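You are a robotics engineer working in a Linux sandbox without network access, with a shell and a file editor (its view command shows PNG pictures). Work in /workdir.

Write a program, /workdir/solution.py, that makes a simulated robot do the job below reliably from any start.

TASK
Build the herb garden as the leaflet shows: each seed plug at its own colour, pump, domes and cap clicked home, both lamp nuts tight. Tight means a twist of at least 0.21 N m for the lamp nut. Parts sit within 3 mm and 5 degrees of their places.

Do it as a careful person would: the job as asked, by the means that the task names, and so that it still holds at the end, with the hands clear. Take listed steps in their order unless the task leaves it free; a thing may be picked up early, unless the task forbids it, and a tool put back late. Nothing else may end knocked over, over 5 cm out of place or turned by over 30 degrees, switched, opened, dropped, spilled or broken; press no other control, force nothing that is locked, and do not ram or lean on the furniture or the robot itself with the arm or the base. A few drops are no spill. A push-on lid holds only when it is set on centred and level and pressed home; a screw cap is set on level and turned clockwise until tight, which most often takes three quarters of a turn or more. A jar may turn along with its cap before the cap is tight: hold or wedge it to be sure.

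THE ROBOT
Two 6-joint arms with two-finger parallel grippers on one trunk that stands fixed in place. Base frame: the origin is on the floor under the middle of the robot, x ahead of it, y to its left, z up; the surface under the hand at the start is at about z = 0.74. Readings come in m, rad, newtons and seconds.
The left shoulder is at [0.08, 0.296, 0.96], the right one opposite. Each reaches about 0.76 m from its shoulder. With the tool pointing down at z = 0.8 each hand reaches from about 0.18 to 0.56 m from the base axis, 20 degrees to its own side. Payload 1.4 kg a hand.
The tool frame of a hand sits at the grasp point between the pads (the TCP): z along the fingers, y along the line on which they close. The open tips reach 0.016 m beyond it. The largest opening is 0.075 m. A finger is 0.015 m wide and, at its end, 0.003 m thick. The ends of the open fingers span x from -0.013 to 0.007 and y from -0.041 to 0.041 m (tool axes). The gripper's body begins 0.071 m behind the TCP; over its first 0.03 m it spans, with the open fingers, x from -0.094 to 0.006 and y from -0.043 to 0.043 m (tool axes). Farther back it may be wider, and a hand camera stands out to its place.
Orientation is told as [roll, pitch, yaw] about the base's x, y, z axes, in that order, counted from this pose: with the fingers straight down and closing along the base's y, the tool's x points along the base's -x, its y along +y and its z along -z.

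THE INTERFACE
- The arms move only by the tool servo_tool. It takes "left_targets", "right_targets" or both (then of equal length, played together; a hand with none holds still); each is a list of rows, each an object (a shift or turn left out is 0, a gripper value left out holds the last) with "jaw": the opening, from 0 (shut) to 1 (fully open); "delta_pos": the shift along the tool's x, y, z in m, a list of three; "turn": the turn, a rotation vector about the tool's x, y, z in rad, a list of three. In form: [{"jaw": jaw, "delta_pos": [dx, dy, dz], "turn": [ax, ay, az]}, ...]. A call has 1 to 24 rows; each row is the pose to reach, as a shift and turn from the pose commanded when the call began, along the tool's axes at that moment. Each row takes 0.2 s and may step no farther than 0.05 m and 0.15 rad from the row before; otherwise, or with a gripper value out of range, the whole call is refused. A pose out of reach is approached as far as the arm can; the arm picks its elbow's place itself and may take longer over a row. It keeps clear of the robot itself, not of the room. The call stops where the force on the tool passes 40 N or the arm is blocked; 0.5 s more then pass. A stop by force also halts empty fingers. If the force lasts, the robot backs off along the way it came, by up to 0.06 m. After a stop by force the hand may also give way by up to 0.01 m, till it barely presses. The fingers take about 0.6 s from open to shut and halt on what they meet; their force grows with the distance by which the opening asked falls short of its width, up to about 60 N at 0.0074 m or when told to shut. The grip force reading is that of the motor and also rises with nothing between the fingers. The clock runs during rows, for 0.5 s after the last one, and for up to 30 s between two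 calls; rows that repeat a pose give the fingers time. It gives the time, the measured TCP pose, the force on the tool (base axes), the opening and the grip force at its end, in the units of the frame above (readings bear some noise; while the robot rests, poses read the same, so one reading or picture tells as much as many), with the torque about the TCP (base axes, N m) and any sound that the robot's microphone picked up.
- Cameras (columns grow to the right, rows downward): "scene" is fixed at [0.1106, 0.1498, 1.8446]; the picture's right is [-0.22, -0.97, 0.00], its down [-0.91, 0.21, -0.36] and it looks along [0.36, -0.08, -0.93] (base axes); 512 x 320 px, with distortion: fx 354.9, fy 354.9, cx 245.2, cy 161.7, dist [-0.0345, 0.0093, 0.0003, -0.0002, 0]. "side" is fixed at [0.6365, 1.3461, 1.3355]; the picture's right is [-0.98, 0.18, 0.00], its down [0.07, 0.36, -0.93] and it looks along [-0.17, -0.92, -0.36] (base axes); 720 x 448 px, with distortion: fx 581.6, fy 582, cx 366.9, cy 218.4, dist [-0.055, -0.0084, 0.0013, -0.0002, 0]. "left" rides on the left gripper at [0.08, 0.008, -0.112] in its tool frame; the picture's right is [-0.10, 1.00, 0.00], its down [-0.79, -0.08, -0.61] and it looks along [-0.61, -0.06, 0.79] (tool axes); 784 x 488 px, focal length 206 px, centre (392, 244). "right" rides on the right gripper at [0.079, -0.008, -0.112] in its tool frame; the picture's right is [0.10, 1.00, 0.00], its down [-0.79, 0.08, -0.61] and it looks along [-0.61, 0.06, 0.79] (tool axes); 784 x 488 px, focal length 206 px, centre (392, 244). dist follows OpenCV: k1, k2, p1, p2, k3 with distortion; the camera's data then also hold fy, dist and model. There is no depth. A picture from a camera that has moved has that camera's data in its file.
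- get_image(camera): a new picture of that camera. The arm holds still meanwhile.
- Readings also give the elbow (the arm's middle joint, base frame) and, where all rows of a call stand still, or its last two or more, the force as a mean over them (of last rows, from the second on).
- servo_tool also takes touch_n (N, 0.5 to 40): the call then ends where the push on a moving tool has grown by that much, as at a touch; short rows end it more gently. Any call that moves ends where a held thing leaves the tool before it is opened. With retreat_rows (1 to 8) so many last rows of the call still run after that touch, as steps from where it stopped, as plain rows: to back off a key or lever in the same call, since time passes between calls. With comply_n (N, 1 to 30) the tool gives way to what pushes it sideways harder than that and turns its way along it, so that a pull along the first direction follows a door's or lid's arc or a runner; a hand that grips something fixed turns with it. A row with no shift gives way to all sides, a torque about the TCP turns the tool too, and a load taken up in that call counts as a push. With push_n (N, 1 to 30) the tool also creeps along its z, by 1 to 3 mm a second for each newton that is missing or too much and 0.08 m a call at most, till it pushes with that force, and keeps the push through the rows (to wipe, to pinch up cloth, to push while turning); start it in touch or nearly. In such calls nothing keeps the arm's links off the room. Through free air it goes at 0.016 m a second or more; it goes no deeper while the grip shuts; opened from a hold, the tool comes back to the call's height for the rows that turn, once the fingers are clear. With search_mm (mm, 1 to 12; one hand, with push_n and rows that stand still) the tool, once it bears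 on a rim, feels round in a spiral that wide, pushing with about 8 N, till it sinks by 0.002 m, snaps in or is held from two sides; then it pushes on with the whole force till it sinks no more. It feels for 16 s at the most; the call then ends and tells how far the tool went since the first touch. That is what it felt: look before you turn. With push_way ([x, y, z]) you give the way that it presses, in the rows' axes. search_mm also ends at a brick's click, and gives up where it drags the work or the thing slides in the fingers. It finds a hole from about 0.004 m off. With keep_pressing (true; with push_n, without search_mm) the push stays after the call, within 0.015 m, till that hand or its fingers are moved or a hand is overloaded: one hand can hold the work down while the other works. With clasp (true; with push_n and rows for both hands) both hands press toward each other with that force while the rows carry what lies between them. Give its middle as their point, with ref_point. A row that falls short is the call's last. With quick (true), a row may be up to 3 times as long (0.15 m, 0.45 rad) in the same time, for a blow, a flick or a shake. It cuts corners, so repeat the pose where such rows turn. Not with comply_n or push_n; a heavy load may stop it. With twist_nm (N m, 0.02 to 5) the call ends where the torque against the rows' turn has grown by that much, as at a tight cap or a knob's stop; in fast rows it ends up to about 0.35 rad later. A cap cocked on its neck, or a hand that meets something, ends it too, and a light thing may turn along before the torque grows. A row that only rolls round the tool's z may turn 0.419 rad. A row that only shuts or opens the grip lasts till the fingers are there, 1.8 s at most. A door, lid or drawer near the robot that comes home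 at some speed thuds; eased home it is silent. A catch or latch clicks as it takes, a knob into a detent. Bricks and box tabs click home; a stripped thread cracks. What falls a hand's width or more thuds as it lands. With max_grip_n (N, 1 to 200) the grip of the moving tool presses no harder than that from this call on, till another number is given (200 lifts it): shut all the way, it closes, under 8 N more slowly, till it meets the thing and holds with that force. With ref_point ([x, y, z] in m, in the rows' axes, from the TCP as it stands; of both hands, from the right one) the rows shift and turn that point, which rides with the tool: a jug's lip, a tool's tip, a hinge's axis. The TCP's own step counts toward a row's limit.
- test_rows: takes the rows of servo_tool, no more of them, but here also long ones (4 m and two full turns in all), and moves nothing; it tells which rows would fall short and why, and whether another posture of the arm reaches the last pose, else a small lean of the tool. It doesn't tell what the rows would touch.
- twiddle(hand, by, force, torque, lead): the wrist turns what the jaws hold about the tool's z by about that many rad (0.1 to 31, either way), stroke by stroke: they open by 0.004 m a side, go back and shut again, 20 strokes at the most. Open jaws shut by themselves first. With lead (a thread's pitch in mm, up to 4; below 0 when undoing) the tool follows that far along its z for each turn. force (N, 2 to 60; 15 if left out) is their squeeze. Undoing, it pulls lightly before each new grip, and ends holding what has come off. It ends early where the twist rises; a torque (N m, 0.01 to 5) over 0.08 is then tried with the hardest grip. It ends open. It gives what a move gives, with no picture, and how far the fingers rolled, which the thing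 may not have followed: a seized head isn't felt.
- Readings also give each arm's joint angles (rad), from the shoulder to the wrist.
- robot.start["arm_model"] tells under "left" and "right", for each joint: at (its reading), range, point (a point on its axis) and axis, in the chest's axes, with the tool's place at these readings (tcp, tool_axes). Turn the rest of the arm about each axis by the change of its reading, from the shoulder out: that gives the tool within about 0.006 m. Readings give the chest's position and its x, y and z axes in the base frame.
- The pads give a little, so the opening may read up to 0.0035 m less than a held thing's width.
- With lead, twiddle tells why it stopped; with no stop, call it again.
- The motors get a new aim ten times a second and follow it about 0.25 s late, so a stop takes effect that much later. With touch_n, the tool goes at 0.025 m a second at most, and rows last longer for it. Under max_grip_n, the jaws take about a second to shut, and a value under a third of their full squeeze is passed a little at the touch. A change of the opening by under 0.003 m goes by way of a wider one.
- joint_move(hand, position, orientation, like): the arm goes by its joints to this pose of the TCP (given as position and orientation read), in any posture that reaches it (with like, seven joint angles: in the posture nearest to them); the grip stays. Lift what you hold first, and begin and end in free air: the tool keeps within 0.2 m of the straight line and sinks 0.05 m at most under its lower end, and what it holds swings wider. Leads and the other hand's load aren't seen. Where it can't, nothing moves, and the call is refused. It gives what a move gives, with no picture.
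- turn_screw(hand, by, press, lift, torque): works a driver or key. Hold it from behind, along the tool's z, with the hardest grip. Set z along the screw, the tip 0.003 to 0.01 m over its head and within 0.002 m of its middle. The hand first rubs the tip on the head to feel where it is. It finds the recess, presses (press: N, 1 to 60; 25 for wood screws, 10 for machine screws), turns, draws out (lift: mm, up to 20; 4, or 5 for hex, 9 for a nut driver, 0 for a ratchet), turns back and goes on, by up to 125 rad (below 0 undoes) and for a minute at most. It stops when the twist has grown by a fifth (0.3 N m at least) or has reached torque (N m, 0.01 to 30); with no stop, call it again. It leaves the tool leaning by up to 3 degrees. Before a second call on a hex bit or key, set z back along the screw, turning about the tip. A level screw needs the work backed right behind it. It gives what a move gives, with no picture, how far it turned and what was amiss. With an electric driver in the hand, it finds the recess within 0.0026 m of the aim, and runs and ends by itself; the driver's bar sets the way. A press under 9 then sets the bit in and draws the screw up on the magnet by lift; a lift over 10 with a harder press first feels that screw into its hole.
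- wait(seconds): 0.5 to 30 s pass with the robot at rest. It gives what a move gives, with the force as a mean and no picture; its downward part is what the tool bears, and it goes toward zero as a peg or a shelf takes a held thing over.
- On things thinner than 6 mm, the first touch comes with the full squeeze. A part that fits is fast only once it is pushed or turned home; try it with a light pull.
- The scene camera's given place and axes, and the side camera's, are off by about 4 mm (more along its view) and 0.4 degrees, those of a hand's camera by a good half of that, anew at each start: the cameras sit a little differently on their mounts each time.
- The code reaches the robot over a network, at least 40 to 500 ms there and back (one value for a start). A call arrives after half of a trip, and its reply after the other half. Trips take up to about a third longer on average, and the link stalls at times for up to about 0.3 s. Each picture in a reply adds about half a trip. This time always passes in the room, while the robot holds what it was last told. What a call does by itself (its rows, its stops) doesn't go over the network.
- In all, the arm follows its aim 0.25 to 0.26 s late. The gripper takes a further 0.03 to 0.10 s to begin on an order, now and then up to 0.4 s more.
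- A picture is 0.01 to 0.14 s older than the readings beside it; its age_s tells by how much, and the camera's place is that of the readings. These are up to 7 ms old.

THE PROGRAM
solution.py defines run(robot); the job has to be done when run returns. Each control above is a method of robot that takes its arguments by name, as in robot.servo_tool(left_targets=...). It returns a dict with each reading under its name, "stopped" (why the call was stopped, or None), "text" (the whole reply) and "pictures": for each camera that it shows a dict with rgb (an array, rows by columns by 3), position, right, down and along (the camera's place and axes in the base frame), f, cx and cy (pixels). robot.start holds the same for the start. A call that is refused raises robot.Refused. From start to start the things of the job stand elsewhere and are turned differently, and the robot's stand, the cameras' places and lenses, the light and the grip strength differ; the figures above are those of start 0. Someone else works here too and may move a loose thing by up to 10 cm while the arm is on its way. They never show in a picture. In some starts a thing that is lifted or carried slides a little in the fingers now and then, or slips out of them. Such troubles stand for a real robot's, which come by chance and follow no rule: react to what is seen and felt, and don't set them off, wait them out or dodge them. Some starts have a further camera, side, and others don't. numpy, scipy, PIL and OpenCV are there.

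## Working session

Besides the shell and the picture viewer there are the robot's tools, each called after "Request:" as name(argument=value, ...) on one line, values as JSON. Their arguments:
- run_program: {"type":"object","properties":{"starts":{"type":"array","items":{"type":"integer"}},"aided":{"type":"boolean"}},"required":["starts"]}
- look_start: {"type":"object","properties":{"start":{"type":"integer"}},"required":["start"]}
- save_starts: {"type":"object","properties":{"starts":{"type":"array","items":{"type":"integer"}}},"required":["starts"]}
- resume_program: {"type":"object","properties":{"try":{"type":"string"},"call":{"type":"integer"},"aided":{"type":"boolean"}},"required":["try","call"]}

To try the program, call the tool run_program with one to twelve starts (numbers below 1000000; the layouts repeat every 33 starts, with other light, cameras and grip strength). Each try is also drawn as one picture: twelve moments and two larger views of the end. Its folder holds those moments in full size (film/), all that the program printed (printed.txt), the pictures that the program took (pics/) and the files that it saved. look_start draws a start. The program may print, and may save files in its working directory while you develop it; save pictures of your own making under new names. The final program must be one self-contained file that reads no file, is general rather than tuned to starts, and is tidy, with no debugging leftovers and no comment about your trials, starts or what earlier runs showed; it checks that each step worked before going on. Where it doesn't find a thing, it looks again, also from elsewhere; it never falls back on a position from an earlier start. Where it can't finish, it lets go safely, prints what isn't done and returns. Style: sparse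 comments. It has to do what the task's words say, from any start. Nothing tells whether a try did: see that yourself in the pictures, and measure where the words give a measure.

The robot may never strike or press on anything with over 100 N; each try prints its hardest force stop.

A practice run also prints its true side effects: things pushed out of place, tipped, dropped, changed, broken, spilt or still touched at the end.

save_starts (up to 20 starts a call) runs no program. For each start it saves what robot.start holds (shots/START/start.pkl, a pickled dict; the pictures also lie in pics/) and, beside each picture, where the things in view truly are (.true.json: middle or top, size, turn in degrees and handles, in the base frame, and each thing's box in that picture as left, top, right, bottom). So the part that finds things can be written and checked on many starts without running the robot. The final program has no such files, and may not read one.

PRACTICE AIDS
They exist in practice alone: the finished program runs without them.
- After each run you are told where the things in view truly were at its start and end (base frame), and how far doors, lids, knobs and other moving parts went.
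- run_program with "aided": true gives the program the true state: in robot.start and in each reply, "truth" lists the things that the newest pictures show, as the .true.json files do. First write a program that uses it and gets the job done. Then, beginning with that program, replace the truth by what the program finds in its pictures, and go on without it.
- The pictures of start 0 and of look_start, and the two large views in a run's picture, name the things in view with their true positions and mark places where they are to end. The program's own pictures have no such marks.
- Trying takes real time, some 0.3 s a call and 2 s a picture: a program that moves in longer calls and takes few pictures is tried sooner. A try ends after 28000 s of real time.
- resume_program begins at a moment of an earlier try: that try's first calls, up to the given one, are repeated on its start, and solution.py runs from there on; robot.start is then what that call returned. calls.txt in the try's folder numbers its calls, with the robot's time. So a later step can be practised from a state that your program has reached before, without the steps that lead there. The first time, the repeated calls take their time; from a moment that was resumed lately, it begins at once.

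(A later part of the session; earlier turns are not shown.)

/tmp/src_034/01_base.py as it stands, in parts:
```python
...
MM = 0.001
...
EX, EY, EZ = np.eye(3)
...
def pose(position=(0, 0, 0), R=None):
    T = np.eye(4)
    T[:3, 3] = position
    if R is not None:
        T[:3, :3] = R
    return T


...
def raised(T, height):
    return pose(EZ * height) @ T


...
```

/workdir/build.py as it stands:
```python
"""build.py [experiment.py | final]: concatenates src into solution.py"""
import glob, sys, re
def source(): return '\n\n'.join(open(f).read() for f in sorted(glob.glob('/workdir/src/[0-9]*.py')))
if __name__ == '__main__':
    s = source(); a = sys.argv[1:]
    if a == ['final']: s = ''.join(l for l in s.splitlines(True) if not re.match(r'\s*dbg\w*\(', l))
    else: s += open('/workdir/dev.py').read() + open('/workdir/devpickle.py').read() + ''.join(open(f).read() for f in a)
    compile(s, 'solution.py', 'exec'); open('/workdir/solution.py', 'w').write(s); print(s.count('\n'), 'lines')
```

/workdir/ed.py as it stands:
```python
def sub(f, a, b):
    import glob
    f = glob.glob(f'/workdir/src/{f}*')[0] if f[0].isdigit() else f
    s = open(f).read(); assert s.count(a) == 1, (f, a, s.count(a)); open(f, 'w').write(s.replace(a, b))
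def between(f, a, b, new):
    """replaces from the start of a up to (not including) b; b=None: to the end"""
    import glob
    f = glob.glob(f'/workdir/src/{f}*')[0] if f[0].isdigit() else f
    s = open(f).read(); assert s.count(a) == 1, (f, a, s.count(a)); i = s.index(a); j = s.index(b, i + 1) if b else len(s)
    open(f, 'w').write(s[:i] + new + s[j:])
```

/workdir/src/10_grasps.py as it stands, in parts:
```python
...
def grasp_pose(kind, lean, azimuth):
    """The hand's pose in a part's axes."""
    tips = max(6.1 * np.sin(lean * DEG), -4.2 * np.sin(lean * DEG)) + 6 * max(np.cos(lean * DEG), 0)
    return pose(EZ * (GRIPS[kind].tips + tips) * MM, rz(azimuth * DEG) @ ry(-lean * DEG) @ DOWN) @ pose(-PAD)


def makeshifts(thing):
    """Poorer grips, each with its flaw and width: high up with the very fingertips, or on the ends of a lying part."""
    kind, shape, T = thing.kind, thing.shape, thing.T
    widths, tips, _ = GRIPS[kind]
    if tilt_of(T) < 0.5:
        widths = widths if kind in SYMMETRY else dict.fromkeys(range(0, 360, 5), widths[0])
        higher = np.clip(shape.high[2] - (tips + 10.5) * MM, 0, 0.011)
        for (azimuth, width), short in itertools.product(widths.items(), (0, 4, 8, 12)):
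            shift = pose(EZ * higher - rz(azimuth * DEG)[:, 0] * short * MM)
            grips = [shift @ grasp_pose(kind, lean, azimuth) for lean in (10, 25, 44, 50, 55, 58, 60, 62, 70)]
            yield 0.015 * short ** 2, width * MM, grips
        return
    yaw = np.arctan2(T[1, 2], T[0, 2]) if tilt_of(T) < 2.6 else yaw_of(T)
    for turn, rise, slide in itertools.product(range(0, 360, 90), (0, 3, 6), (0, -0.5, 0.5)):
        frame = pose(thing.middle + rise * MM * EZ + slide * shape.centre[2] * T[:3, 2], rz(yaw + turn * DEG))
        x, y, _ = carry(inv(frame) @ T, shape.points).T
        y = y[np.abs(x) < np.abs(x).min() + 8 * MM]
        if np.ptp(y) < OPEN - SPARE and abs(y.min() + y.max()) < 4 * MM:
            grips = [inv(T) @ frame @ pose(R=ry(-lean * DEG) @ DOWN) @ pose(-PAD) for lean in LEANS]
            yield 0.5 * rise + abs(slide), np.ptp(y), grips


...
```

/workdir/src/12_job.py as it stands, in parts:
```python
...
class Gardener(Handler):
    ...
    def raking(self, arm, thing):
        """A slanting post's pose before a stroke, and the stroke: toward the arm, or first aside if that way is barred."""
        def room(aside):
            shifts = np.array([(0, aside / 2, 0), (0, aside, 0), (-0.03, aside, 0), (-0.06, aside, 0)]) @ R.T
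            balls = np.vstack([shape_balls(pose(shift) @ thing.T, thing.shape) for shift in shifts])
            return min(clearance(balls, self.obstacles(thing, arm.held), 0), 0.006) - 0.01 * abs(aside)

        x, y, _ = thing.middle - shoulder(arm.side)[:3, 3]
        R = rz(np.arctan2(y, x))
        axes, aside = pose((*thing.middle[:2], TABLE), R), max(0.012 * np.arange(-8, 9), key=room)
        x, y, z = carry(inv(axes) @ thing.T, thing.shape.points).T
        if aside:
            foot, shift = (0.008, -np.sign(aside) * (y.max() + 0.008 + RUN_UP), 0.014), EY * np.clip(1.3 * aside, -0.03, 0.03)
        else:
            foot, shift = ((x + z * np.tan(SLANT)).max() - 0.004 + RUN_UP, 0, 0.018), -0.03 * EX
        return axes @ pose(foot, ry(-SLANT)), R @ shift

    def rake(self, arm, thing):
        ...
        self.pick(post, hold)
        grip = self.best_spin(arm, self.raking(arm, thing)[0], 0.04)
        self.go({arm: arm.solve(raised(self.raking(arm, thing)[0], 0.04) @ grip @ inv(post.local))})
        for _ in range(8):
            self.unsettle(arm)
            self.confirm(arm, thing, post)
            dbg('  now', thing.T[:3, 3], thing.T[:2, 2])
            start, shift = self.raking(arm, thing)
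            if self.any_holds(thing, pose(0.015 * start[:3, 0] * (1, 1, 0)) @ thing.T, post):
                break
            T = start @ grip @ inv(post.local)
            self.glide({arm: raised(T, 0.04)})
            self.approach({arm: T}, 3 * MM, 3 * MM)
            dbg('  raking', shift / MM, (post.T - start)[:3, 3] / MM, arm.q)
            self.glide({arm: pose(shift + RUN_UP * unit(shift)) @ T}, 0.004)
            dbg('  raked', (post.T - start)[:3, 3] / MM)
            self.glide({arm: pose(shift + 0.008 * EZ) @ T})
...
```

View /workdir/runs/043_start160/film.png

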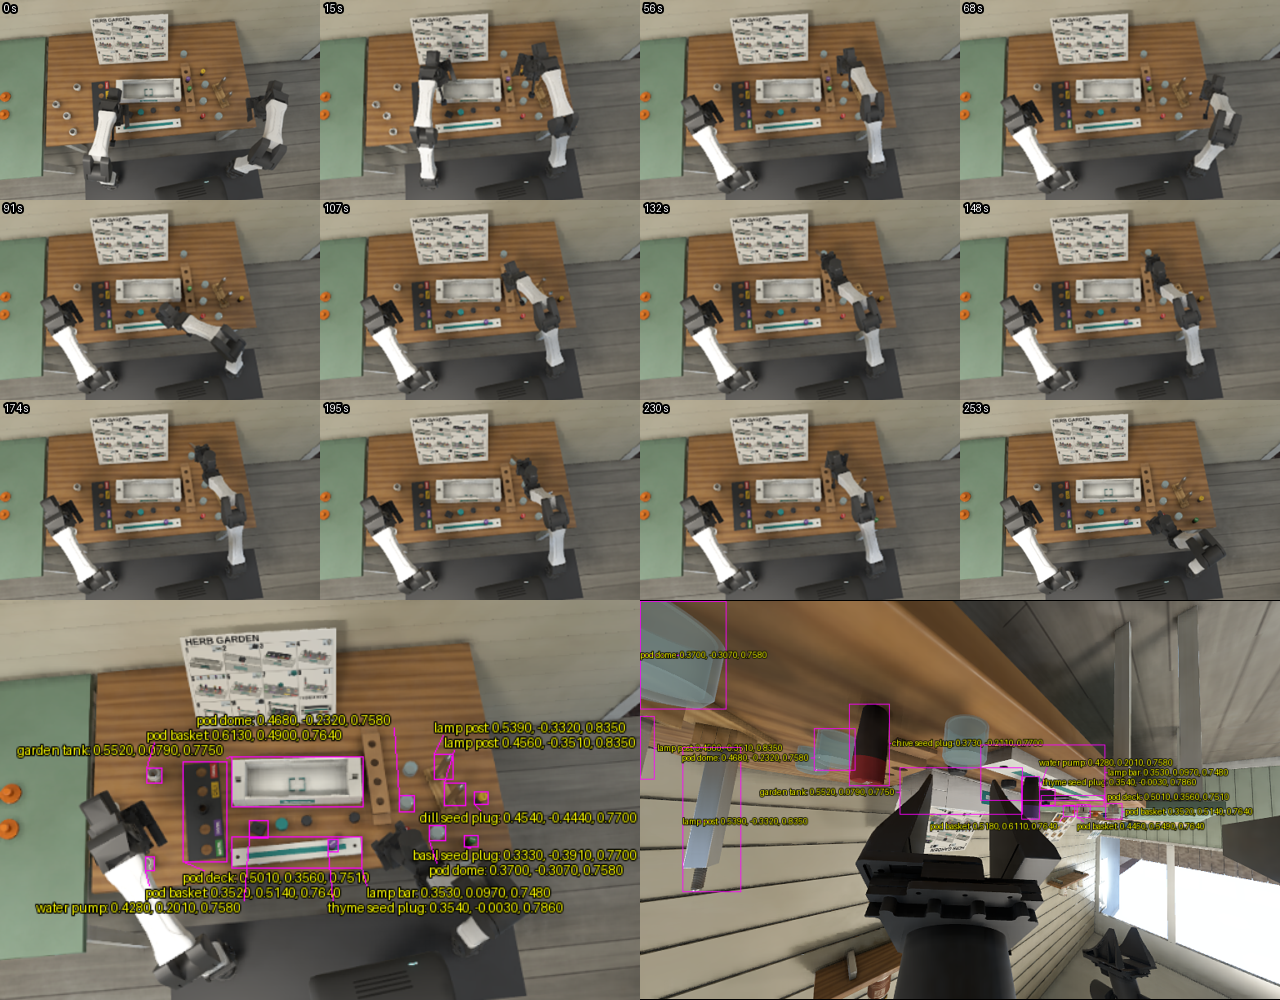

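```bash
cd /workdir && python - <<'E'
from ed import *
sub('12',"0, 0.018), -0.03 * EX","0, 0.018), -0.04 * EX")
sub('12',"pose(0.015 * start[:3, 0] * (1, 1, 0))","pose(0.03 * start[:3, 0] * (1, 1, 0))")
between('10',"        higher = np.clip(shape.high[2]","        return\n    yaw",'''        higher = np.clip(shape.high[2] - (tips + 10.5) * MM, 0, 0.011)
        for azimuth, width in widths.items():
            yield 0, width * MM, [raised(grasp_pose(kind, lean, azimuth), higher) for lean in (10, 25, 44, 50, 55, 60, 70)]
''')
E
for c in 034_start264_220 034_start271_409 034_start278_551 035_start307_544; do timeout 200 python exp/rv.py $c 2>&1 | tail -4 | cut -c1-200; done; cat exp/rv.py; python build.py exp/drop.py
```

```text
  File "/workdir/exp/rv.py", line 10, in <module>
    if isinstance(G.world.lost,set): G.world.lost={k:np.array(eval(a[1]))[:2]+0.05 for k in G.world.lost}
                                                                   ~^^^
IndexError: list index out of range
  File "/workdir/exp/rv.py", line 10, in <module>
    if isinstance(G.world.lost,set): G.world.lost={k:np.array(eval(a[1]))[:2]+0.05 for k in G.world.lost}
                                                                   ~^^^
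IndexError: list index out of range
gone post
in its seat? 0.2307570279462531
found post [0.3406 0.1997 0.7459] 0.43 90
cpu 8.1
  File "/workdir/exp/rv.py", line 10, in <module>
    if isinstance(G.world.lost,set): G.world.lost={k:np.array(eval(a[1]))[:2]+0.05 for k in G.world.lost}
                                                                   ~^^^
IndexError: list index out of range
"""rv.py RUN_CALL[:x,y,z] ...: reruns a saved review; with a point, crops of it from the best views -> v/a.png"""
import sys;sys.path[:0]=['/workdir','/workdir/exp']
import off
from off import *
def load(name): return off._U(open(f'/workdir/cache/r_{name}.pkl','rb')).load()
if __name__=='__main__':
  ims=[]
  for a in [a for a in sys.argv[1:] if a[0]!='-']:
    a=a.split(':');G,views=load(a[0]);print('==',a[0],len(views))
    if isinstance(G.world.lost,set): G.world.lost={k:np.array(eval(a[1]))[:2]+0.05 for k in G.world.lost}
    if '-v' in sys.argv: off.dbg2=print
    t=time.process_time()
    if '-n' not in sys.argv: G.world.review(views);print('cpu %.1f'%(time.process_time()-t))
    if len(a)>1:
        p=np.array(eval(a[1]));r=float(a[2]) if len(a)>2 else 0.06
        def px(v): return v.pixels(carry(inv(v.T),p))
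        for v in sorted([v for v in views if v.contains(px(v)) and not v.hidden[int(px(v)[1]),int(px(v)[0])]],key=lambda v:norm(v.T[:3,3]-p))[:4]:
            c=px(v);s=r*206/carry(inv(v.T),p)[2];ims.append(overlay(v,[],160/s,(*(c-s),*(c+s))))
  if ims: mont(ims,'/workdir/v/a.png',4)
2788 lines
```

```bash
cd /workdir && ls runs/034_start264 | head -30; for r in 034_start264 034_start271 035_start307; do grep -E "MISHAP|pick (post|basket)" runs/$r/dbg.txt | head -14 | cut -c1-140; echo; done
```

```text
calls.txt
dbg.txt
film
film.png
log.pkl
pics
printed.txt
solution.py
state_basil basket.pkl
state_basil dome.pkl
state_basil plug.pkl
state_cap.pkl
state_chive basket.pkl
state_chive dome.pkl
state_chive plug.pkl
state_cleared.pkl
state_deck.pkl
state_dill basket.pkl
state_dill dome.pkl
state_dill plug.pkl
state_pump.pkl
state_survey.pkl
state_tank within reach.pkl
state_thyme basket.pkl
state_thyme dome.pkl
state_thyme plug.pkl
views.pkl
[40 83s] MISHAP tank within reach the pump is not where it was seen
[147 279s] MISHAP pump the pump is not where it was seen
[196 376s] MISHAP pump the pump is not where it was seen
[357 627s] pick basket left lean 50 cost 3.3 [0.727 0.317 0.74 ]
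[380 666s] pick basket left lean 30 cost 1.4 [0.604 0.494 0.74 ]
[401 700s] pick basket left lean 10 cost 0.1 [0.346 0.541 0.74 ]
[419 732s] pick basket left lean 20 cost 0.7 [0.475 0.553 0.74 ]
[695 1200s] pick post right lean 20 cost 2.8 [ 0.565 -0.324  0.748]
[718 1240s] pick post left lean 50 cost 2.7 [ 0.363 -0.256  0.74 ]
[744 1287s] MISHAP in hand the post is not where it should be
[747 1290s] MISHAP post 1 the post is not where it should be
[789 1360s] MISHAP post 1 the post cannot be gripped where it is
[813 1396s] MISHAP post 1 the post cannot be gripped where it is
[837 1429s] MISHAP post 1 the post cannot be gripped where it is

[77 132s] MISHAP tank within reach the nut is not where it was seen
[268 397s] MISHAP in hand a move was stopped
[269 398s] MISHAP deck a move was stopped
[319 472s] pick basket left lean 10 cost 0.0 [0.381 0.311 0.74 ]
[337 499s] pick basket left lean 10 cost 0.0 [0.44  0.418 0.74 ]
[353 522s] pick basket left lean 30 cost 1.3 [0.366 0.486 0.74 ]
[370 550s] pick basket left lean 40 cost 2.8 [0.671 0.504 0.74 ]
[382 572s] MISHAP in hand a move was stopped
[383 572s] MISHAP chive basket a move was stopped
[451 670s] MISHAP chive basket no basket is to be found
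[517 774s] MISHAP chive basket no basket is to be found
[548 834s] pick basket right lean 90 cost 1.4 [ 0.481 -0.128  0.818]
[560 852s] pick basket right lean 57 cost 2.3 [ 0.466 -0.44   0.752]
[570 867s] MISHAP in hand a move was stopped

[149 240s] pick basket left lean 10 cost 0.0 [0.502 0.464 0.74 ]
[167 269s] pick basket left lean 57 cost 3.3 [0.739 0.425 0.74 ]
[188 303s] pick basket left lean 30 cost 1.4 [0.384 0.511 0.74 ]
[205 333s] pick basket left lean 40 cost 2.2 [0.582 0.534 0.74 ]
[454 724s] pick post right lean 50 cost 3.0 [ 0.433 -0.415  0.749]
[474 758s] pick post left lean 20 cost 1.1 [0.363 0.273 0.74 ]
[502 799s] pick post right lean 20 cost 0.8 [ 0.517 -0.427  0.748]
[518 829s] MISHAP in hand the post met something on its way down
[519 830s] MISHAP post 2 the post met something on its way down
[553 887s] MISHAP post 2 no post is to be found
[577 920s] MISHAP post 2 the post cannot be gripped where it is
[601 952s] MISHAP post 2 the post cannot be gripped where it is
[625 984s] MISHAP post 2 the post cannot be gripped where it is
[649 1017s] MISHAP post 2 the post cannot be gripped where it is
```

Request:
run_program(starts=[264,267,273,279,282,285,288,291,265,271,289,304])

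```text
start 264: the program ran to its end; ended at 723 s after 382 calls; force stops 0; side effects: none; picture: runs/044_start264/film.png
truly, at the start (base frame, m): garden tank middle [0.56, 0.069, 0.775], turned -77.0 degrees; pod deck middle [0.441, 0.367, 0.751], turned 3.0 degrees; pod basket middle [0.605, 0.493, 0.764], turned 143.0 degrees; basil seed plug middle [0.423, -0.075, 0.77], turned 12.0 degrees; pod basket middle [0.477, 0.553, 0.764], turned 85.0 degrees; thyme seed plug middle [0.496, -0.166, 0.776], turned -90.0 degrees; pod basket middle [0.729, 0.317, 0.764], turned -17.0 degrees; dill seed plug middle [0.664, -0.163, 0.751], turned 77.0 degrees; pod basket middle [0.349, 0.539, 0.764], turned 40.0 degrees; chive seed plug middle [0.376, -0.166, 0.776], turned -90.0 degrees; lamp bar middle [0.316, 0.064, 0.748], turned -94.0 degrees; lamp post middle [0.571, -0.321, 0.835], turned -117.0 degrees; lamp post middle [0.646, -0.359, 0.835], turned -117.0 degrees; water pump middle [0.391, 0.247, 0.758], turned 167.0 degrees; pod dome middle [0.324, -0.245, 0.758], turned 64.0 degrees; pod dome middle [0.408, -0.262, 0.758], turned -93.0 degrees
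truly, at the end (base frame, m): garden tank middle [0.435, 0.06, 0.775], turned -93.0 degrees; pod deck middle [0.441, 0.367, 0.751], turned 3.0 degrees; pod basket middle [0.605, 0.493, 0.764], turned 143.0 degrees; basil seed plug middle [0.357, -0.34, 0.77], turned -18.0 degrees; pod basket middle [0.477, 0.553, 0.764], turned 85.0 degrees; thyme seed plug middle [0.496, -0.166, 0.776], turned -90.0 degrees; pod basket middle [0.729, 0.317, 0.764], turned -17.0 degrees; dill seed plug middle [0.664, -0.163, 0.751], turned 77.0 degrees; pod basket middle [0.349, 0.539, 0.764], turned 40.0 degrees; chive seed plug middle [0.376, -0.166, 0.776], turned -90.0 degrees; lamp bar middle [0.316, 0.064, 0.748], turned -94.0 degrees; lamp post middle [0.571, -0.321, 0.835], turned -117.0 degrees; lamp post middle [0.646, -0.359, 0.835], turned -117.0 degrees; water pump middle [0.449, 0.181, 0.766], turned 27.0 degrees; pod dome middle [0.324, -0.245, 0.758], turned 64.0 degrees; pod dome middle [0.408, -0.262, 0.758], turned -93.0 degrees
Stopped no pump is to be found

start 267: the program ran to its end; ended at 715 s after 367 calls; force stops 0; side effects: none; picture: runs/044_start267/film.png
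truly, at the start (base frame, m): garden tank middle [0.576, 0.036, 0.775], turned -100.0 degrees; pod deck middle [0.499, 0.31, 0.751], turned -6.0 degrees; pod basket middle [0.721, 0.387, 0.764], turned 2.0 degrees; basil seed plug middle [0.359, -0.121, 0.77], turned 130.0 degrees; pod basket middle [0.381, 0.46, 0.764], turned 33.0 degrees; thyme seed plug middle [0.414, -0.136, 0.77], turned 68.0 degrees; pod basket middle [0.411, 0.53, 0.764], turned 11.0 degrees; dill seed plug middle [0.647, -0.217, 0.751], turned -104.0 degrees; pod basket middle [0.559, 0.473, 0.764], turned -166.0 degrees; chive seed plug middle [0.36, -0.225, 0.776], turned -90.0 degrees; lamp bar middle [0.295, 0.017, 0.748], turned -90.0 degrees; lamp post middle [0.458, -0.396, 0.835], turned -107.0 degrees; lamp post middle [0.539, -0.42, 0.835], turned -107.0 degrees; water pump middle [0.404, 0.189, 0.758], turned 23.0 degrees; pod dome middle [0.327, -0.336, 0.758], turned -11.0 degrees; pod dome middle [0.421, -0.303, 0.758], turned -83.0 degrees
truly, at the end (base frame, m): garden tank middle [0.415, 0.008, 0.775], turned -89.0 degrees; pod deck middle [0.499, 0.31, 0.751], turned -6.0 degrees; pod basket middle [0.721, 0.387, 0.764], turned 2.0 degrees; basil seed plug middle [0.412, -0.475, 0.77], turned 80.0 degrees; pod basket middle [0.381, 0.46, 0.764], turned 33.0 degrees; thyme seed plug middle [0.346, -0.424, 0.77], turned 18.0 degrees; pod basket middle [0.411, 0.53, 0.764], turned 11.0 degrees; dill seed plug middle [0.647, -0.217, 0.751], turned -104.0 degrees; pod basket middle [0.559, 0.473, 0.764], turned -166.0 degrees; chive seed plug middle [0.36, -0.225, 0.776], turned -90.0 degrees; lamp bar middle [0.295, 0.017, 0.748], turned -90.0 degrees; lamp post middle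 [0.458, -0.396, 0.835], turned -107.0 degrees; lamp post middle [0.539, -0.42, 0.835], turned -107.0 degrees; water pump middle [0.404, -0.002, 0.772], turned -89.0 degrees; pod dome middle [0.327, -0.336, 0.758], turned -11.0 degrees; pod dome middle [0.421, -0.303, 0.758], turned -83.0 degrees
Stopped there is no place to set the pump down

start 273: the program ran to its end; ended at 795 s after 423 calls; force stops 0; side effects: herbs pump is still touched; picture: runs/044_start273/film.png
truly, at the start (base frame, m): garden tank middle [0.526, 0.053, 0.775], turned -93.0 degrees; pod deck middle [0.385, 0.377, 0.751], turned 3.0 degrees; pod basket middle [0.268, 0.511, 0.764], turned -148.0 degrees; basil seed plug middle [0.417, -0.037, 0.77], turned 118.0 degrees; pod basket middle [0.71, 0.368, 0.764], turned -144.0 degrees; thyme seed plug middle [0.43, -0.175, 0.776], turned -90.0 degrees; pod basket middle [0.458, 0.602, 0.764], turned -93.0 degrees; dill seed plug middle [0.547, -0.172, 0.776], turned -14.0 degrees; pod basket middle [0.415, 0.498, 0.764], turned 14.0 degrees; chive seed plug middle [0.31, -0.175, 0.776], turned -90.0 degrees; lamp bar middle [0.253, 0.059, 0.748], turned -83.0 degrees; lamp post middle [0.411, -0.354, 0.835], turned -97.0 degrees; lamp post middle [0.494, -0.364, 0.835], turned -97.0 degrees; water pump middle [0.365, 0.237, 0.758], turned 22.0 degrees; pod dome middle [0.252, -0.281, 0.758], turned 120.0 degrees; pod dome middle [0.33, -0.334, 0.758], turned -98.0 degrees
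truly, at the end (base frame, m): garden tank middle [0.411, 0.05, 0.775], turned -93.0 degrees; pod deck middle [0.385, 0.377, 0.751], turned 3.0 degrees; pod basket middle [0.268, 0.511, 0.764], turned -148.0 degrees; basil seed plug middle [0.443, -0.269, 0.77], turned 87.0 degrees; pod basket middle [0.71, 0.368, 0.764], turned -144.0 degrees; thyme seed plug middle [0.43, -0.175, 0.776], turned -90.0 degrees; pod basket middle [0.458, 0.602, 0.764], turned -93.0 degrees; dill seed plug middle [0.547, -0.172, 0.776], turned -14.0 degrees; pod basket middle [0.415, 0.498, 0.764], turned 14.0 degrees; chive seed plug middle [0.31, -0.175, 0.776], turned -90.0 degrees; lamp bar middle [0.253, 0.059, 0.748], turned -83.0 degrees; lamp post middle [0.411, -0.354, 0.835], turned -97.0 degrees; lamp post middle [0.494, -0.364, 0.835], turned -97.0 degrees; water pump middle [0.075, 0.08, 0.156], turned 78.0 degrees; pod dome middle [0.252, -0.281, 0.758], turned 120.0 degrees; pod dome middle [0.33, -0.334, 0.758], turned -98.0 degrees
Stopped no pump is to be found

start 279: the program ran to its end; ended at 462 s after 262 calls; force stops 0; side effects: none; picture: runs/044_start279/film.png
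truly, at the start (base frame, m): garden tank middle [0.56, 0.13, 0.775], turned -90.0 degrees; pod deck middle [0.528, 0.477, 0.751], turned -6.0 degrees; pod basket middle [0.448, 0.618, 0.764], turned -41.0 degrees; basil seed plug middle [0.469, -0.087, 0.77], turned 65.0 degrees; pod basket middle [0.318, 0.38, 0.764], turned 101.0 degrees; thyme seed plug middle [0.57, -0.084, 0.77], turned -83.0 degrees; pod basket middle [0.355, 0.611, 0.764], turned -149.0 degrees; dill seed plug middle [0.68, -0.055, 0.77], turned -162.0 degrees; pod basket middle [0.696, 0.269, 0.764], turned 180.0 degrees; chive seed plug middle [0.375, -0.07, 0.77], turned 120.0 degrees; lamp bar middle [0.354, 0.155, 0.748], turned 88.0 degrees; lamp post middle [0.488, -0.299, 0.835], turned -101.0 degrees; lamp post middle [0.57, -0.315, 0.835], turned -101.0 degrees; water pump middle [0.457, 0.356, 0.758], turned -67.0 degrees; pod dome middle [0.341, -0.216, 0.758], turned -91.0 degrees; pod dome middle [0.452, -0.225, 0.758], turned -99.0 degrees
truly, at the end (base frame, m): garden tank middle [0.477, 0.097, 0.775], turned -93.0 degrees; pod deck middle [0.476, 0.098, 0.813], turned -93.0 degrees; pod basket middle [0.448, 0.618, 0.764], turned -41.0 degrees; basil seed plug middle [0.337, -0.299, 0.77], turned 35.0 degrees; pod basket middle [0.318, 0.38, 0.764], turned 101.0 degrees; thyme seed plug middle [0.463, -0.39, 0.77], turned -154.0 degrees; pod basket middle [0.355, 0.611, 0.764], turned -149.0 degrees; dill seed plug middle [0.68, -0.055, 0.77], turned -162.0 degrees; pod basket middle [0.696, 0.269, 0.764], turned 180.0 degrees; chive seed plug middle [0.375, -0.07, 0.77], turned 120.0 degrees; lamp bar middle [0.354, 0.155, 0.748], turned 88.0 degrees; lamp post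 middle [0.488, -0.299, 0.835], turned -101.0 degrees; lamp post middle [0.57, -0.315, 0.835], turned -101.0 degrees; water pump middle [0.477, 0.097, 0.766], turned 86.0 degrees; pod dome middle [0.341, -0.216, 0.758], turned -91.0 degrees; pod dome middle [0.452, -0.225, 0.758], turned -99.0 degrees

start 282: the program ran to its end; ended at 425 s after 272 calls; force stops 0; side effects: none; picture: runs/044_start282/film.png
truly, at the start (base frame, m): garden tank middle [0.51, 0.03, 0.775], turned -90.0 degrees; pod deck middle [0.475, 0.336, 0.751], turned -1.0 degrees; pod basket middle [0.278, 0.442, 0.764], turned -107.0 degrees; basil seed plug middle [0.388, -0.159, 0.77], turned -58.0 degrees; pod basket middle [0.589, 0.483, 0.764], turned 117.0 degrees; thyme seed plug middle [0.48, -0.225, 0.776], turned -90.0 degrees; pod basket middle [0.398, 0.452, 0.764], turned 156.0 degrees; dill seed plug middle [0.54, -0.225, 0.776], turned -90.0 degrees; pod basket middle [0.617, 0.073, 0.764], turned 140.0 degrees; chive seed plug middle [0.263, -0.2, 0.77], turned -58.0 degrees; lamp bar middle [0.319, 0.043, 0.748], turned -87.0 degrees; lamp post middle [0.412, -0.442, 0.835], turned -59.0 degrees; lamp post middle [0.484, -0.398, 0.835], turned -59.0 degrees; water pump middle [0.4, 0.211, 0.758], turned 64.0 degrees; pod dome middle [0.311, -0.306, 0.758], turned -34.0 degrees; pod dome middle [0.428, -0.296, 0.758], turned -86.0 degrees
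truly, at the end (base frame, m): garden tank middle [0.454, 0.001, 0.775], turned -90.0 degrees; pod deck middle [0.454, 0.001, 0.813], turned -90.0 degrees; pod basket middle [0.278, 0.442, 0.764], turned -107.0 degrees; basil seed plug middle [0.302, -0.46, 0.77], turned -128.0 degrees; pod basket middle [0.589, 0.483, 0.764], turned 117.0 degrees; thyme seed plug middle [0.48, -0.225, 0.776], turned -90.0 degrees; pod basket middle [0.398, 0.452, 0.764], turned 156.0 degrees; dill seed plug middle [0.54, -0.225, 0.776], turned -90.0 degrees; pod basket middle [0.617, 0.073, 0.764], turned 140.0 degrees; chive seed plug middle [0.263, -0.2, 0.77], turned -58.0 degrees; lamp bar middle [0.319, 0.043, 0.748], turned -87.0 degrees; lamp post middle [0.412, -0.442, 0.835], turned -59.0 degrees; lamp post middle [0.484, -0.398, 0.835], turned -59.0 degrees; water pump middle [0.454, 0.001, 0.766], turned 89.0 degrees; pod dome middle [0.311, -0.306, 0.758], turned -34.0 degrees; pod dome middle [0.428, -0.296, 0.758], turned -86.0 degrees

start 285: the program ran to its end; ended at 404 s after 250 calls; force stops 0; side effects: none; picture: runs/044_start285/film.png
truly, at the start (base frame, m): garden tank middle [0.538, -0.018, 0.775], turned -100.0 degrees; pod deck middle [0.436, 0.263, 0.751], turned 0.0 degrees; pod basket middle [0.293, 0.404, 0.764], turned -65.0 degrees; basil seed plug middle [0.304, -0.333, 0.77], turned 102.0 degrees; pod basket middle [0.568, 0.461, 0.764], turned 97.0 degrees; thyme seed plug middle [0.633, -0.319, 0.77], turned 98.0 degrees; pod basket middle [0.45, 0.432, 0.764], turned 58.0 degrees; dill seed plug middle [0.6, -0.207, 0.752], turned -145.0 degrees; pod basket middle [0.638, 0.274, 0.764], turned 111.0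 degrees; chive seed plug middle [0.315, -0.283, 0.776], turned 32.0 degrees; lamp bar middle [0.315, -0.028, 0.748], turned -90.0 degrees; lamp post middle [0.415, -0.484, 0.835], turned -82.0 degrees; lamp post middle [0.499, -0.472, 0.835], turned -82.0 degrees; water pump middle [0.405, 0.168, 0.758], turned -113.0 degrees; pod dome middle [0.314, -0.46, 0.758], turned -158.0 degrees; pod dome middle [0.364, -0.392, 0.758], turned -52.0 degrees
truly, at the end (base frame, m): garden tank middle [0.45, 0.006, 0.775], turned -89.0 degrees; pod deck middle [0.449, 0.007, 0.813], turned -89.0 degrees; pod basket middle [0.293, 0.404, 0.764], turned -65.0 degrees; basil seed plug middle [0.304, -0.333, 0.77], turned 102.0 degrees; pod basket middle [0.568, 0.461, 0.764], turned 97.0 degrees; thyme seed plug middle [0.633, -0.319, 0.77], turned 98.0 degrees; pod basket middle [0.45, 0.432, 0.764], turned 58.0 degrees; dill seed plug middle [0.6, -0.207, 0.752], turned -145.0 degrees; pod basket middle [0.638, 0.274, 0.764], turned 111.0 degrees; chive seed plug middle [0.315, -0.283, 0.776], turned 32.0 degrees; lamp bar middle [0.315, -0.028, 0.748], turned -90.0 degrees; lamp post middle [0.415, -0.484, 0.835], turned -82.0 degrees; lamp post middle [0.499, -0.472, 0.835], turned -82.0 degrees; water pump middle [0.45, 0.006, 0.766], turned -89.0 degrees; pod dome middle [0.314, -0.46, 0.758], turned -158.0 degrees; pod dome middle [0.364, -0.392, 0.758], turned -52.0 degrees

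start 288: the program ran to its end; ended at 435 s after 258 calls; force stops 0; side effects: none; picture: runs/044_start288/film.png
truly, at the start (base frame, m): garden tank middle [0.593, 0.089, 0.775], turned -92.0 degrees; pod deck middle [0.488, 0.353, 0.751], turned 4.0 degrees; pod basket middle [0.317, 0.475, 0.764], turned -99.0 degrees; basil seed plug middle [0.454, -0.092, 0.77], turned 151.0 degrees; pod basket middle [0.551, 0.508, 0.764], turned -44.0 degrees; thyme seed plug middle [0.507, -0.141, 0.77], turned 167.0 degrees; pod basket middle [0.448, 0.469, 0.764], turned 131.0 degrees; dill seed plug middle [0.695, -0.196, 0.77], turned 84.0 degrees; pod basket middle [0.452, 0.578, 0.764], turned -39.0 degrees; chive seed plug middle [0.397, -0.173, 0.776], turned -92.0 degrees; lamp bar middle [0.337, 0.06, 0.748], turned 87.0 degrees; lamp post middle [0.528, -0.358, 0.835], turned -104.0 degrees; lamp post middle [0.609, -0.379, 0.835], turned -104.0 degrees; water pump middle [0.433, 0.215, 0.758], turned -126.0 degrees; pod dome middle [0.384, -0.323, 0.758], turned -169.0 degrees; pod dome middle [0.457, -0.253, 0.758], turned -84.0 degrees
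truly, at the end (base frame, m): garden tank middle [0.456, 0.043, 0.775], turned -92.0 degrees; pod deck middle [0.456, 0.044, 0.813], turned -92.0 degrees; pod basket middle [0.317, 0.475, 0.764], turned -99.0 degrees; basil seed plug middle [0.334, -0.417, 0.77], turned 101.0 degrees; pod basket middle [0.551, 0.508, 0.764], turned -44.0 degrees; thyme seed plug middle [0.42, -0.408, 0.77], turned 137.0 degrees; pod basket middle [0.448, 0.469, 0.764], turned 131.0 degrees; dill seed plug middle [0.695, -0.196, 0.77], turned 84.0 degrees; pod basket middle [0.452, 0.578, 0.764], turned -39.0 degrees; chive seed plug middle [0.397, -0.173, 0.776], turned -93.0 degrees; lamp bar middle [0.336, 0.06, 0.748], turned 87.0 degrees; lamp post middle [0.528, -0.358, 0.835], turned -104.0 degrees; lamp post middle [0.609, -0.379, 0.835], turned -104.0 degrees; water pump middle [0.456, 0.043, 0.766], turned -92.0 degrees; pod dome middle [0.384, -0.323, 0.758], turned -169.0 degrees; pod dome middle [0.457, -0.253, 0.758], turned -84.0 degrees

start 291: the program ran to its end; ended at 1173 s after 653 calls; force stops 0; side effects: none; picture: runs/044_start291/film.png
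truly, at the start (base frame, m): garden tank middle [0.635, -0.079, 0.775], turned 86.0 degrees; pod deck middle [0.546, 0.243, 0.751], turned 3.0 degrees; pod basket middle [0.388, 0.375, 0.764], turned -113.0 degrees; basil seed plug middle [0.427, -0.171, 0.77], turned -63.0 degrees; pod basket middle [0.465, 0.124, 0.764], turned 1.0 degrees; thyme seed plug middle [0.53, -0.325, 0.776], turned -90.0 degrees; pod basket middle [0.313, 0.376, 0.764], turned 105.0 degrees; dill seed plug middle [0.649, -0.323, 0.776], turned 73.0 degrees; pod basket middle [0.526, 0.415, 0.764], turned 25.0 degrees; chive seed plug middle [0.41, -0.222, 0.77], turned -35.0 degrees; lamp bar middle [0.34, -0.099, 0.748], turned -90.0 degrees; lamp post middle [0.503, -0.509, 0.835], turned -83.0 degrees; lamp post middle [0.587, -0.499, 0.835], turned -83.0 degrees; water pump middle [0.456, 0.028, 0.758], turned -126.0 degrees; pod dome middle [0.422, -0.463, 0.758], turned 88.0 degrees; pod dome middle [0.375, -0.393, 0.758], turned -179.0 degrees
truly, at the end (base frame, m): garden tank middle [0.457, -0.021, 0.775], turned 94.0 degrees; pod deck middle [0.456, -0.02, 0.813], turned 94.0 degrees; pod basket middle [0.388, 0.375, 0.764], turned -113.0 degrees; basil seed plug middle [0.325, -0.474, 0.77], turned -112.0 degrees; pod basket middle [0.329, 0.153, 0.764], turned -9.0 degrees; thyme seed plug middle [0.53, -0.325, 0.776], turned -90.0 degrees; pod basket middle [0.313, 0.376, 0.764], turned 105.0 degrees; dill seed plug middle [0.649, -0.323, 0.776], turned 73.0 degrees; pod basket middle [0.526, 0.415, 0.764], turned 25.0 degrees; chive seed plug middle [0.41, -0.222, 0.77], turned -35.0 degrees; lamp bar middle [0.34, -0.099, 0.748], turned -90.0 degrees; lamp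 post middle [0.503, -0.509, 0.835], turned -83.0 degrees; lamp post middle [0.587, -0.499, 0.835], turned -83.0 degrees; water pump middle [0.457, -0.021, 0.766], turned -86.0 degrees; pod dome middle [0.422, -0.463, 0.758], turned 88.0 degrees; pod dome middle [0.375, -0.393, 0.758], turned -179.0 degrees

start 265: the program ran to its end; ended at 607 s after 346 calls; force stops 0; side effects: none; picture: runs/044_start265/film.png
truly, at the start (base frame, m): garden tank middle [0.589, -0.003, 0.775], turned 97.0 degrees; pod deck middle [0.425, 0.261, 0.751], turned -2.0 degrees; pod basket middle [0.473, 0.514, 0.764], turned 170.0 degrees; basil seed plug middle [0.355, -0.067, 0.77], turned 102.0 degrees; pod basket middle [0.279, 0.4, 0.764], turned -152.0 degrees; thyme seed plug middle [0.506, -0.196, 0.751], turned 163.0 degrees; pod basket middle [0.673, 0.353, 0.764], turned -165.0 degrees; dill seed plug middle [0.538, -0.317, 0.77], turned -33.0 degrees; pod basket middle [0.454, 0.407, 0.764], turned 160.0 degrees; chive seed plug middle [0.343, -0.317, 0.77], turned 158.0 degrees; lamp bar middle [0.288, -0.035, 0.748], turned -89.0 degrees; lamp post middle [0.524, -0.485, 0.835], turned -82.0 degrees; lamp post middle [0.607, -0.473, 0.835], turned -82.0 degrees; water pump middle [0.369, 0.062, 0.758], turned 62.0 degrees; pod dome middle [0.364, -0.419, 0.758], turned 91.0 degrees; pod dome middle [0.449, -0.353, 0.758], turned -58.0 degrees
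truly, at the end (base frame, m): garden tank middle [0.415, -0.005, 0.775], turned 89.0 degrees; pod deck middle [0.415, -0.005, 0.813], turned 89.0 degrees; pod basket middle [0.473, 0.514, 0.764], turned 170.0 degrees; basil seed plug middle [0.355, 0.448, 0.77], turned 172.0 degrees; pod basket middle [0.279, 0.4, 0.764], turned -152.0 degrees; thyme seed plug middle [0.423, -0.492, 0.751], turned 164.0 degrees; pod basket middle [0.673, 0.353, 0.764], turned -165.0 degrees; dill seed plug middle [0.538, -0.317, 0.77], turned -33.0 degrees; pod basket middle [0.454, 0.407, 0.764], turned 160.0 degrees; chive seed plug middle [0.343, -0.317, 0.77], turned 158.0 degrees; lamp bar middle [0.416, -0.005, 0.938], turned -91.0 degrees; lamp post middle [0.413, -0.171, 0.867], turned -91.0 degrees; lamp post middle [0.417, 0.16, 0.867], turned -1.0 degrees; water pump middle [0.415, -0.005, 0.766], turned 89.0 degrees; pod dome middle [0.364, -0.419, 0.758], turned 91.0 degrees; pod dome middle [0.449, -0.353, 0.758], turned -58.0 degrees

start 271: the program ran to its end; ended at 847 s after 554 calls; force stops 1, the hardest at 40 N; side effects: none; picture: runs/044_start271/film.png
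truly, at the start (base frame, m): garden tank middle [0.592, 0.035, 0.775], turned -96.0 degrees; pod deck middle [0.643, 0.327, 0.751], turned -13.0 degrees; pod basket middle [0.44, 0.413, 0.764], turned -12.0 degrees; basil seed plug middle [0.448, -0.142, 0.77], turned 154.0 degrees; pod basket middle [0.382, 0.306, 0.764], turned 147.0 degrees; thyme seed plug middle [0.532, -0.237, 0.776], turned -90.0 degrees; pod basket middle [0.366, 0.48, 0.764], turned -68.0 degrees; dill seed plug middle [0.592, -0.236, 0.776], turned -90.0 degrees; pod basket middle [0.667, 0.498, 0.764], turned 59.0 degrees; chive seed plug middle [0.318, -0.314, 0.77], turned -157.0 degrees; lamp bar middle [0.345, 0.042, 0.748], turned 92.0 degrees; lamp post middle [0.598, -0.388, 0.835], turned -117.0 degrees; lamp post middle [0.673, -0.426, 0.835], turned -117.0 degrees; water pump middle [0.418, 0.149, 0.758], turned -138.0 degrees; pod dome middle [0.386, -0.31, 0.758], turned 59.0 degrees; pod dome middle [0.459, -0.336, 0.758], turned -75.0 degrees
truly, at the end (base frame, m): garden tank middle [0.474, -0.002, 0.775], turned -90.0 degrees; pod deck middle [0.473, -0.001, 0.813], turned -90.0 degrees; pod basket middle [0.44, 0.413, 0.764], turned -12.0 degrees; basil seed plug middle [0.42, -0.5, 0.751], turned 83.0 degrees; pod basket middle [0.382, 0.306, 0.764], turned 147.0 degrees; thyme seed plug middle [0.532, -0.237, 0.776], turned -90.0 degrees; pod basket middle [0.366, 0.48, 0.764], turned -68.0 degrees; dill seed plug middle [0.592, -0.236, 0.776], turned -90.0 degrees; pod basket middle [0.667, 0.498, 0.764], turned 59.0 degrees; chive seed plug middle [0.318, -0.314, 0.77], turned -157.0 degrees; lamp bar middle [0.474, -0.001, 0.938], turned 90.0 degrees;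 lamp post middle [0.473, -0.168, 0.867], turned 90.0 degrees; lamp post middle [0.474, 0.164, 0.867], turned 0.0 degrees; water pump middle [0.474, -0.002, 0.766], turned -90.0 degrees; pod dome middle [0.386, -0.31, 0.758], turned 59.0 degrees; pod dome middle [0.459, -0.336, 0.758], turned -75.0 degrees

start 289: the program ran to its end; ended at 825 s after 515 calls; force stops 1, the hardest at 40 N; side effects: none; picture: runs/044_start289/film.png
truly, at the start (base frame, m): garden tank middle [0.594, -0.048, 0.775], turned -92.0 degrees; pod deck middle [0.748, 0.304, 0.751], turned 2.0 degrees; pod basket middle [0.562, 0.302, 0.764], turned 177.0 degrees; basil seed plug middle [0.357, -0.247, 0.77], turned 15.0 degrees; pod basket middle [0.574, 0.412, 0.764], turned 51.0 degrees; thyme seed plug middle [0.53, -0.325, 0.776], turned -90.0 degrees; pod basket middle [0.414, 0.238, 0.764], turned -17.0 degrees; dill seed plug middle [0.511, -0.267, 0.77], turned -55.0 degrees; pod basket middle [0.468, 0.361, 0.764], turned -2.0 degrees; chive seed plug middle [0.309, -0.315, 0.77], turned 75.0 degrees; lamp bar middle [0.342, -0.029, 0.748], turned -93.0 degrees; lamp post middle [0.515, -0.515, 0.835], turned -79.0 degrees; lamp post middle [0.598, -0.499, 0.835], turned -79.0 degrees; water pump middle [0.455, 0.033, 0.758], turned 83.0 degrees; pod dome middle [0.39, -0.433, 0.758], turned 150.0 degrees; pod dome middle [0.484, -0.406, 0.758], turned -36.0 degrees
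truly, at the end (base frame, m): garden tank middle [0.474, 0.002, 0.775], turned -90.0 degrees; pod deck middle [0.473, 0.003, 0.813], turned -90.0 degrees; pod basket middle [0.562, 0.302, 0.764], turned 177.0 degrees; basil seed plug middle [0.357, -0.247, 0.77], turned 15.0 degrees; pod basket middle [0.574, 0.412, 0.764], turned 51.0 degrees; thyme seed plug middle [0.53, -0.325, 0.776], turned -90.0 degrees; pod basket middle [0.414, 0.238, 0.764], turned -17.0 degrees; dill seed plug middle [0.511, -0.267, 0.77], turned -55.0 degrees; pod basket middle [0.468, 0.361, 0.764], turned -2.0 degrees; chive seed plug middle [0.309, -0.315, 0.77], turned 75.0 degrees; lamp bar middle [0.475, 0.001, 0.938], turned -90.0 degrees; lamp post middle [0.474, -0.164, 0.868], turned -90.0 degrees; lamp post middle [0.474, 0.168, 0.867], turned 0.0 degrees; water pump middle [0.474, 0.002, 0.766], turned 90.0 degrees; pod dome middle [0.39, -0.433, 0.758], turned 150.0 degrees; pod dome middle [0.484, -0.406, 0.758], turned -36.0 degrees

start 304: the program ran to its end; ended at 673 s after 451 calls; force stops 0; side effects: none; picture: runs/044_start304/film.png
truly, at the start (base frame, m): garden tank middle [0.592, 0.035, 0.775], turned -96.0 degrees; pod deck middle [0.643, 0.327, 0.751], turned -13.0 degrees; pod basket middle [0.44, 0.413, 0.764], turned -12.0 degrees; basil seed plug middle [0.448, -0.142, 0.77], turned 154.0 degrees; pod basket middle [0.382, 0.306, 0.764], turned 147.0 degrees; thyme seed plug middle [0.532, -0.237, 0.776], turned -90.0 degrees; pod basket middle [0.366, 0.48, 0.764], turned -68.0 degrees; dill seed plug middle [0.592, -0.236, 0.776], turned -90.0 degrees; pod basket middle [0.667, 0.498, 0.764], turned 59.0 degrees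; chive seed plug middle [0.318, -0.314, 0.77], turned -157.0 degrees; lamp bar middle [0.345, 0.042, 0.748], turned 92.0 degrees; lamp post middle [0.598, -0.388, 0.835], turned -117.0 degrees; lamp post middle [0.673, -0.426, 0.835], turned -117.0 degrees; water pump middle [0.418, 0.149, 0.758], turned -138.0 degrees; pod dome middle [0.386, -0.31, 0.758], turned 59.0 degrees; pod dome middle [0.459, -0.336, 0.758], turned -75.0 degrees
truly, at the end (base frame, m): garden tank middle [0.481, -0.003, 0.775], turned -90.0 degrees; pod deck middle [0.48, -0.002, 0.813], turned -90.0 degrees; pod basket middle [0.44, 0.413, 0.764], turned -12.0 degrees; basil seed plug middle [0.382, -0.4, 0.77], turned 114.0 degrees; pod basket middle [0.382, 0.306, 0.764], turned 147.0 degrees; thyme seed plug middle [0.532, -0.237, 0.776], turned -90.0 degrees; pod basket middle [0.366, 0.48, 0.764], turned -68.0 degrees; dill seed plug middle [0.592, -0.236, 0.776], turned -90.0 degrees; pod basket middle [0.667, 0.498, 0.764], turned 59.0 degrees; chive seed plug middle [0.318, -0.314, 0.77], turned -157.0 degrees; lamp bar middle [0.481, -0.002, 0.938], turned 91.0 degrees; lamp post middle [0.482, -0.169, 0.867], turned -180.0 degrees; lamp post middle [0.48, 0.163, 0.867], turned 0.0 degrees; water pump middle [0.481, -0.003, 0.766], turned -89.0 degrees; pod dome middle [0.386, -0.31, 0.758], turned 59.0 degrees; pod dome middle [0.459, -0.336, 0.758], turned -75.0 degrees
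```

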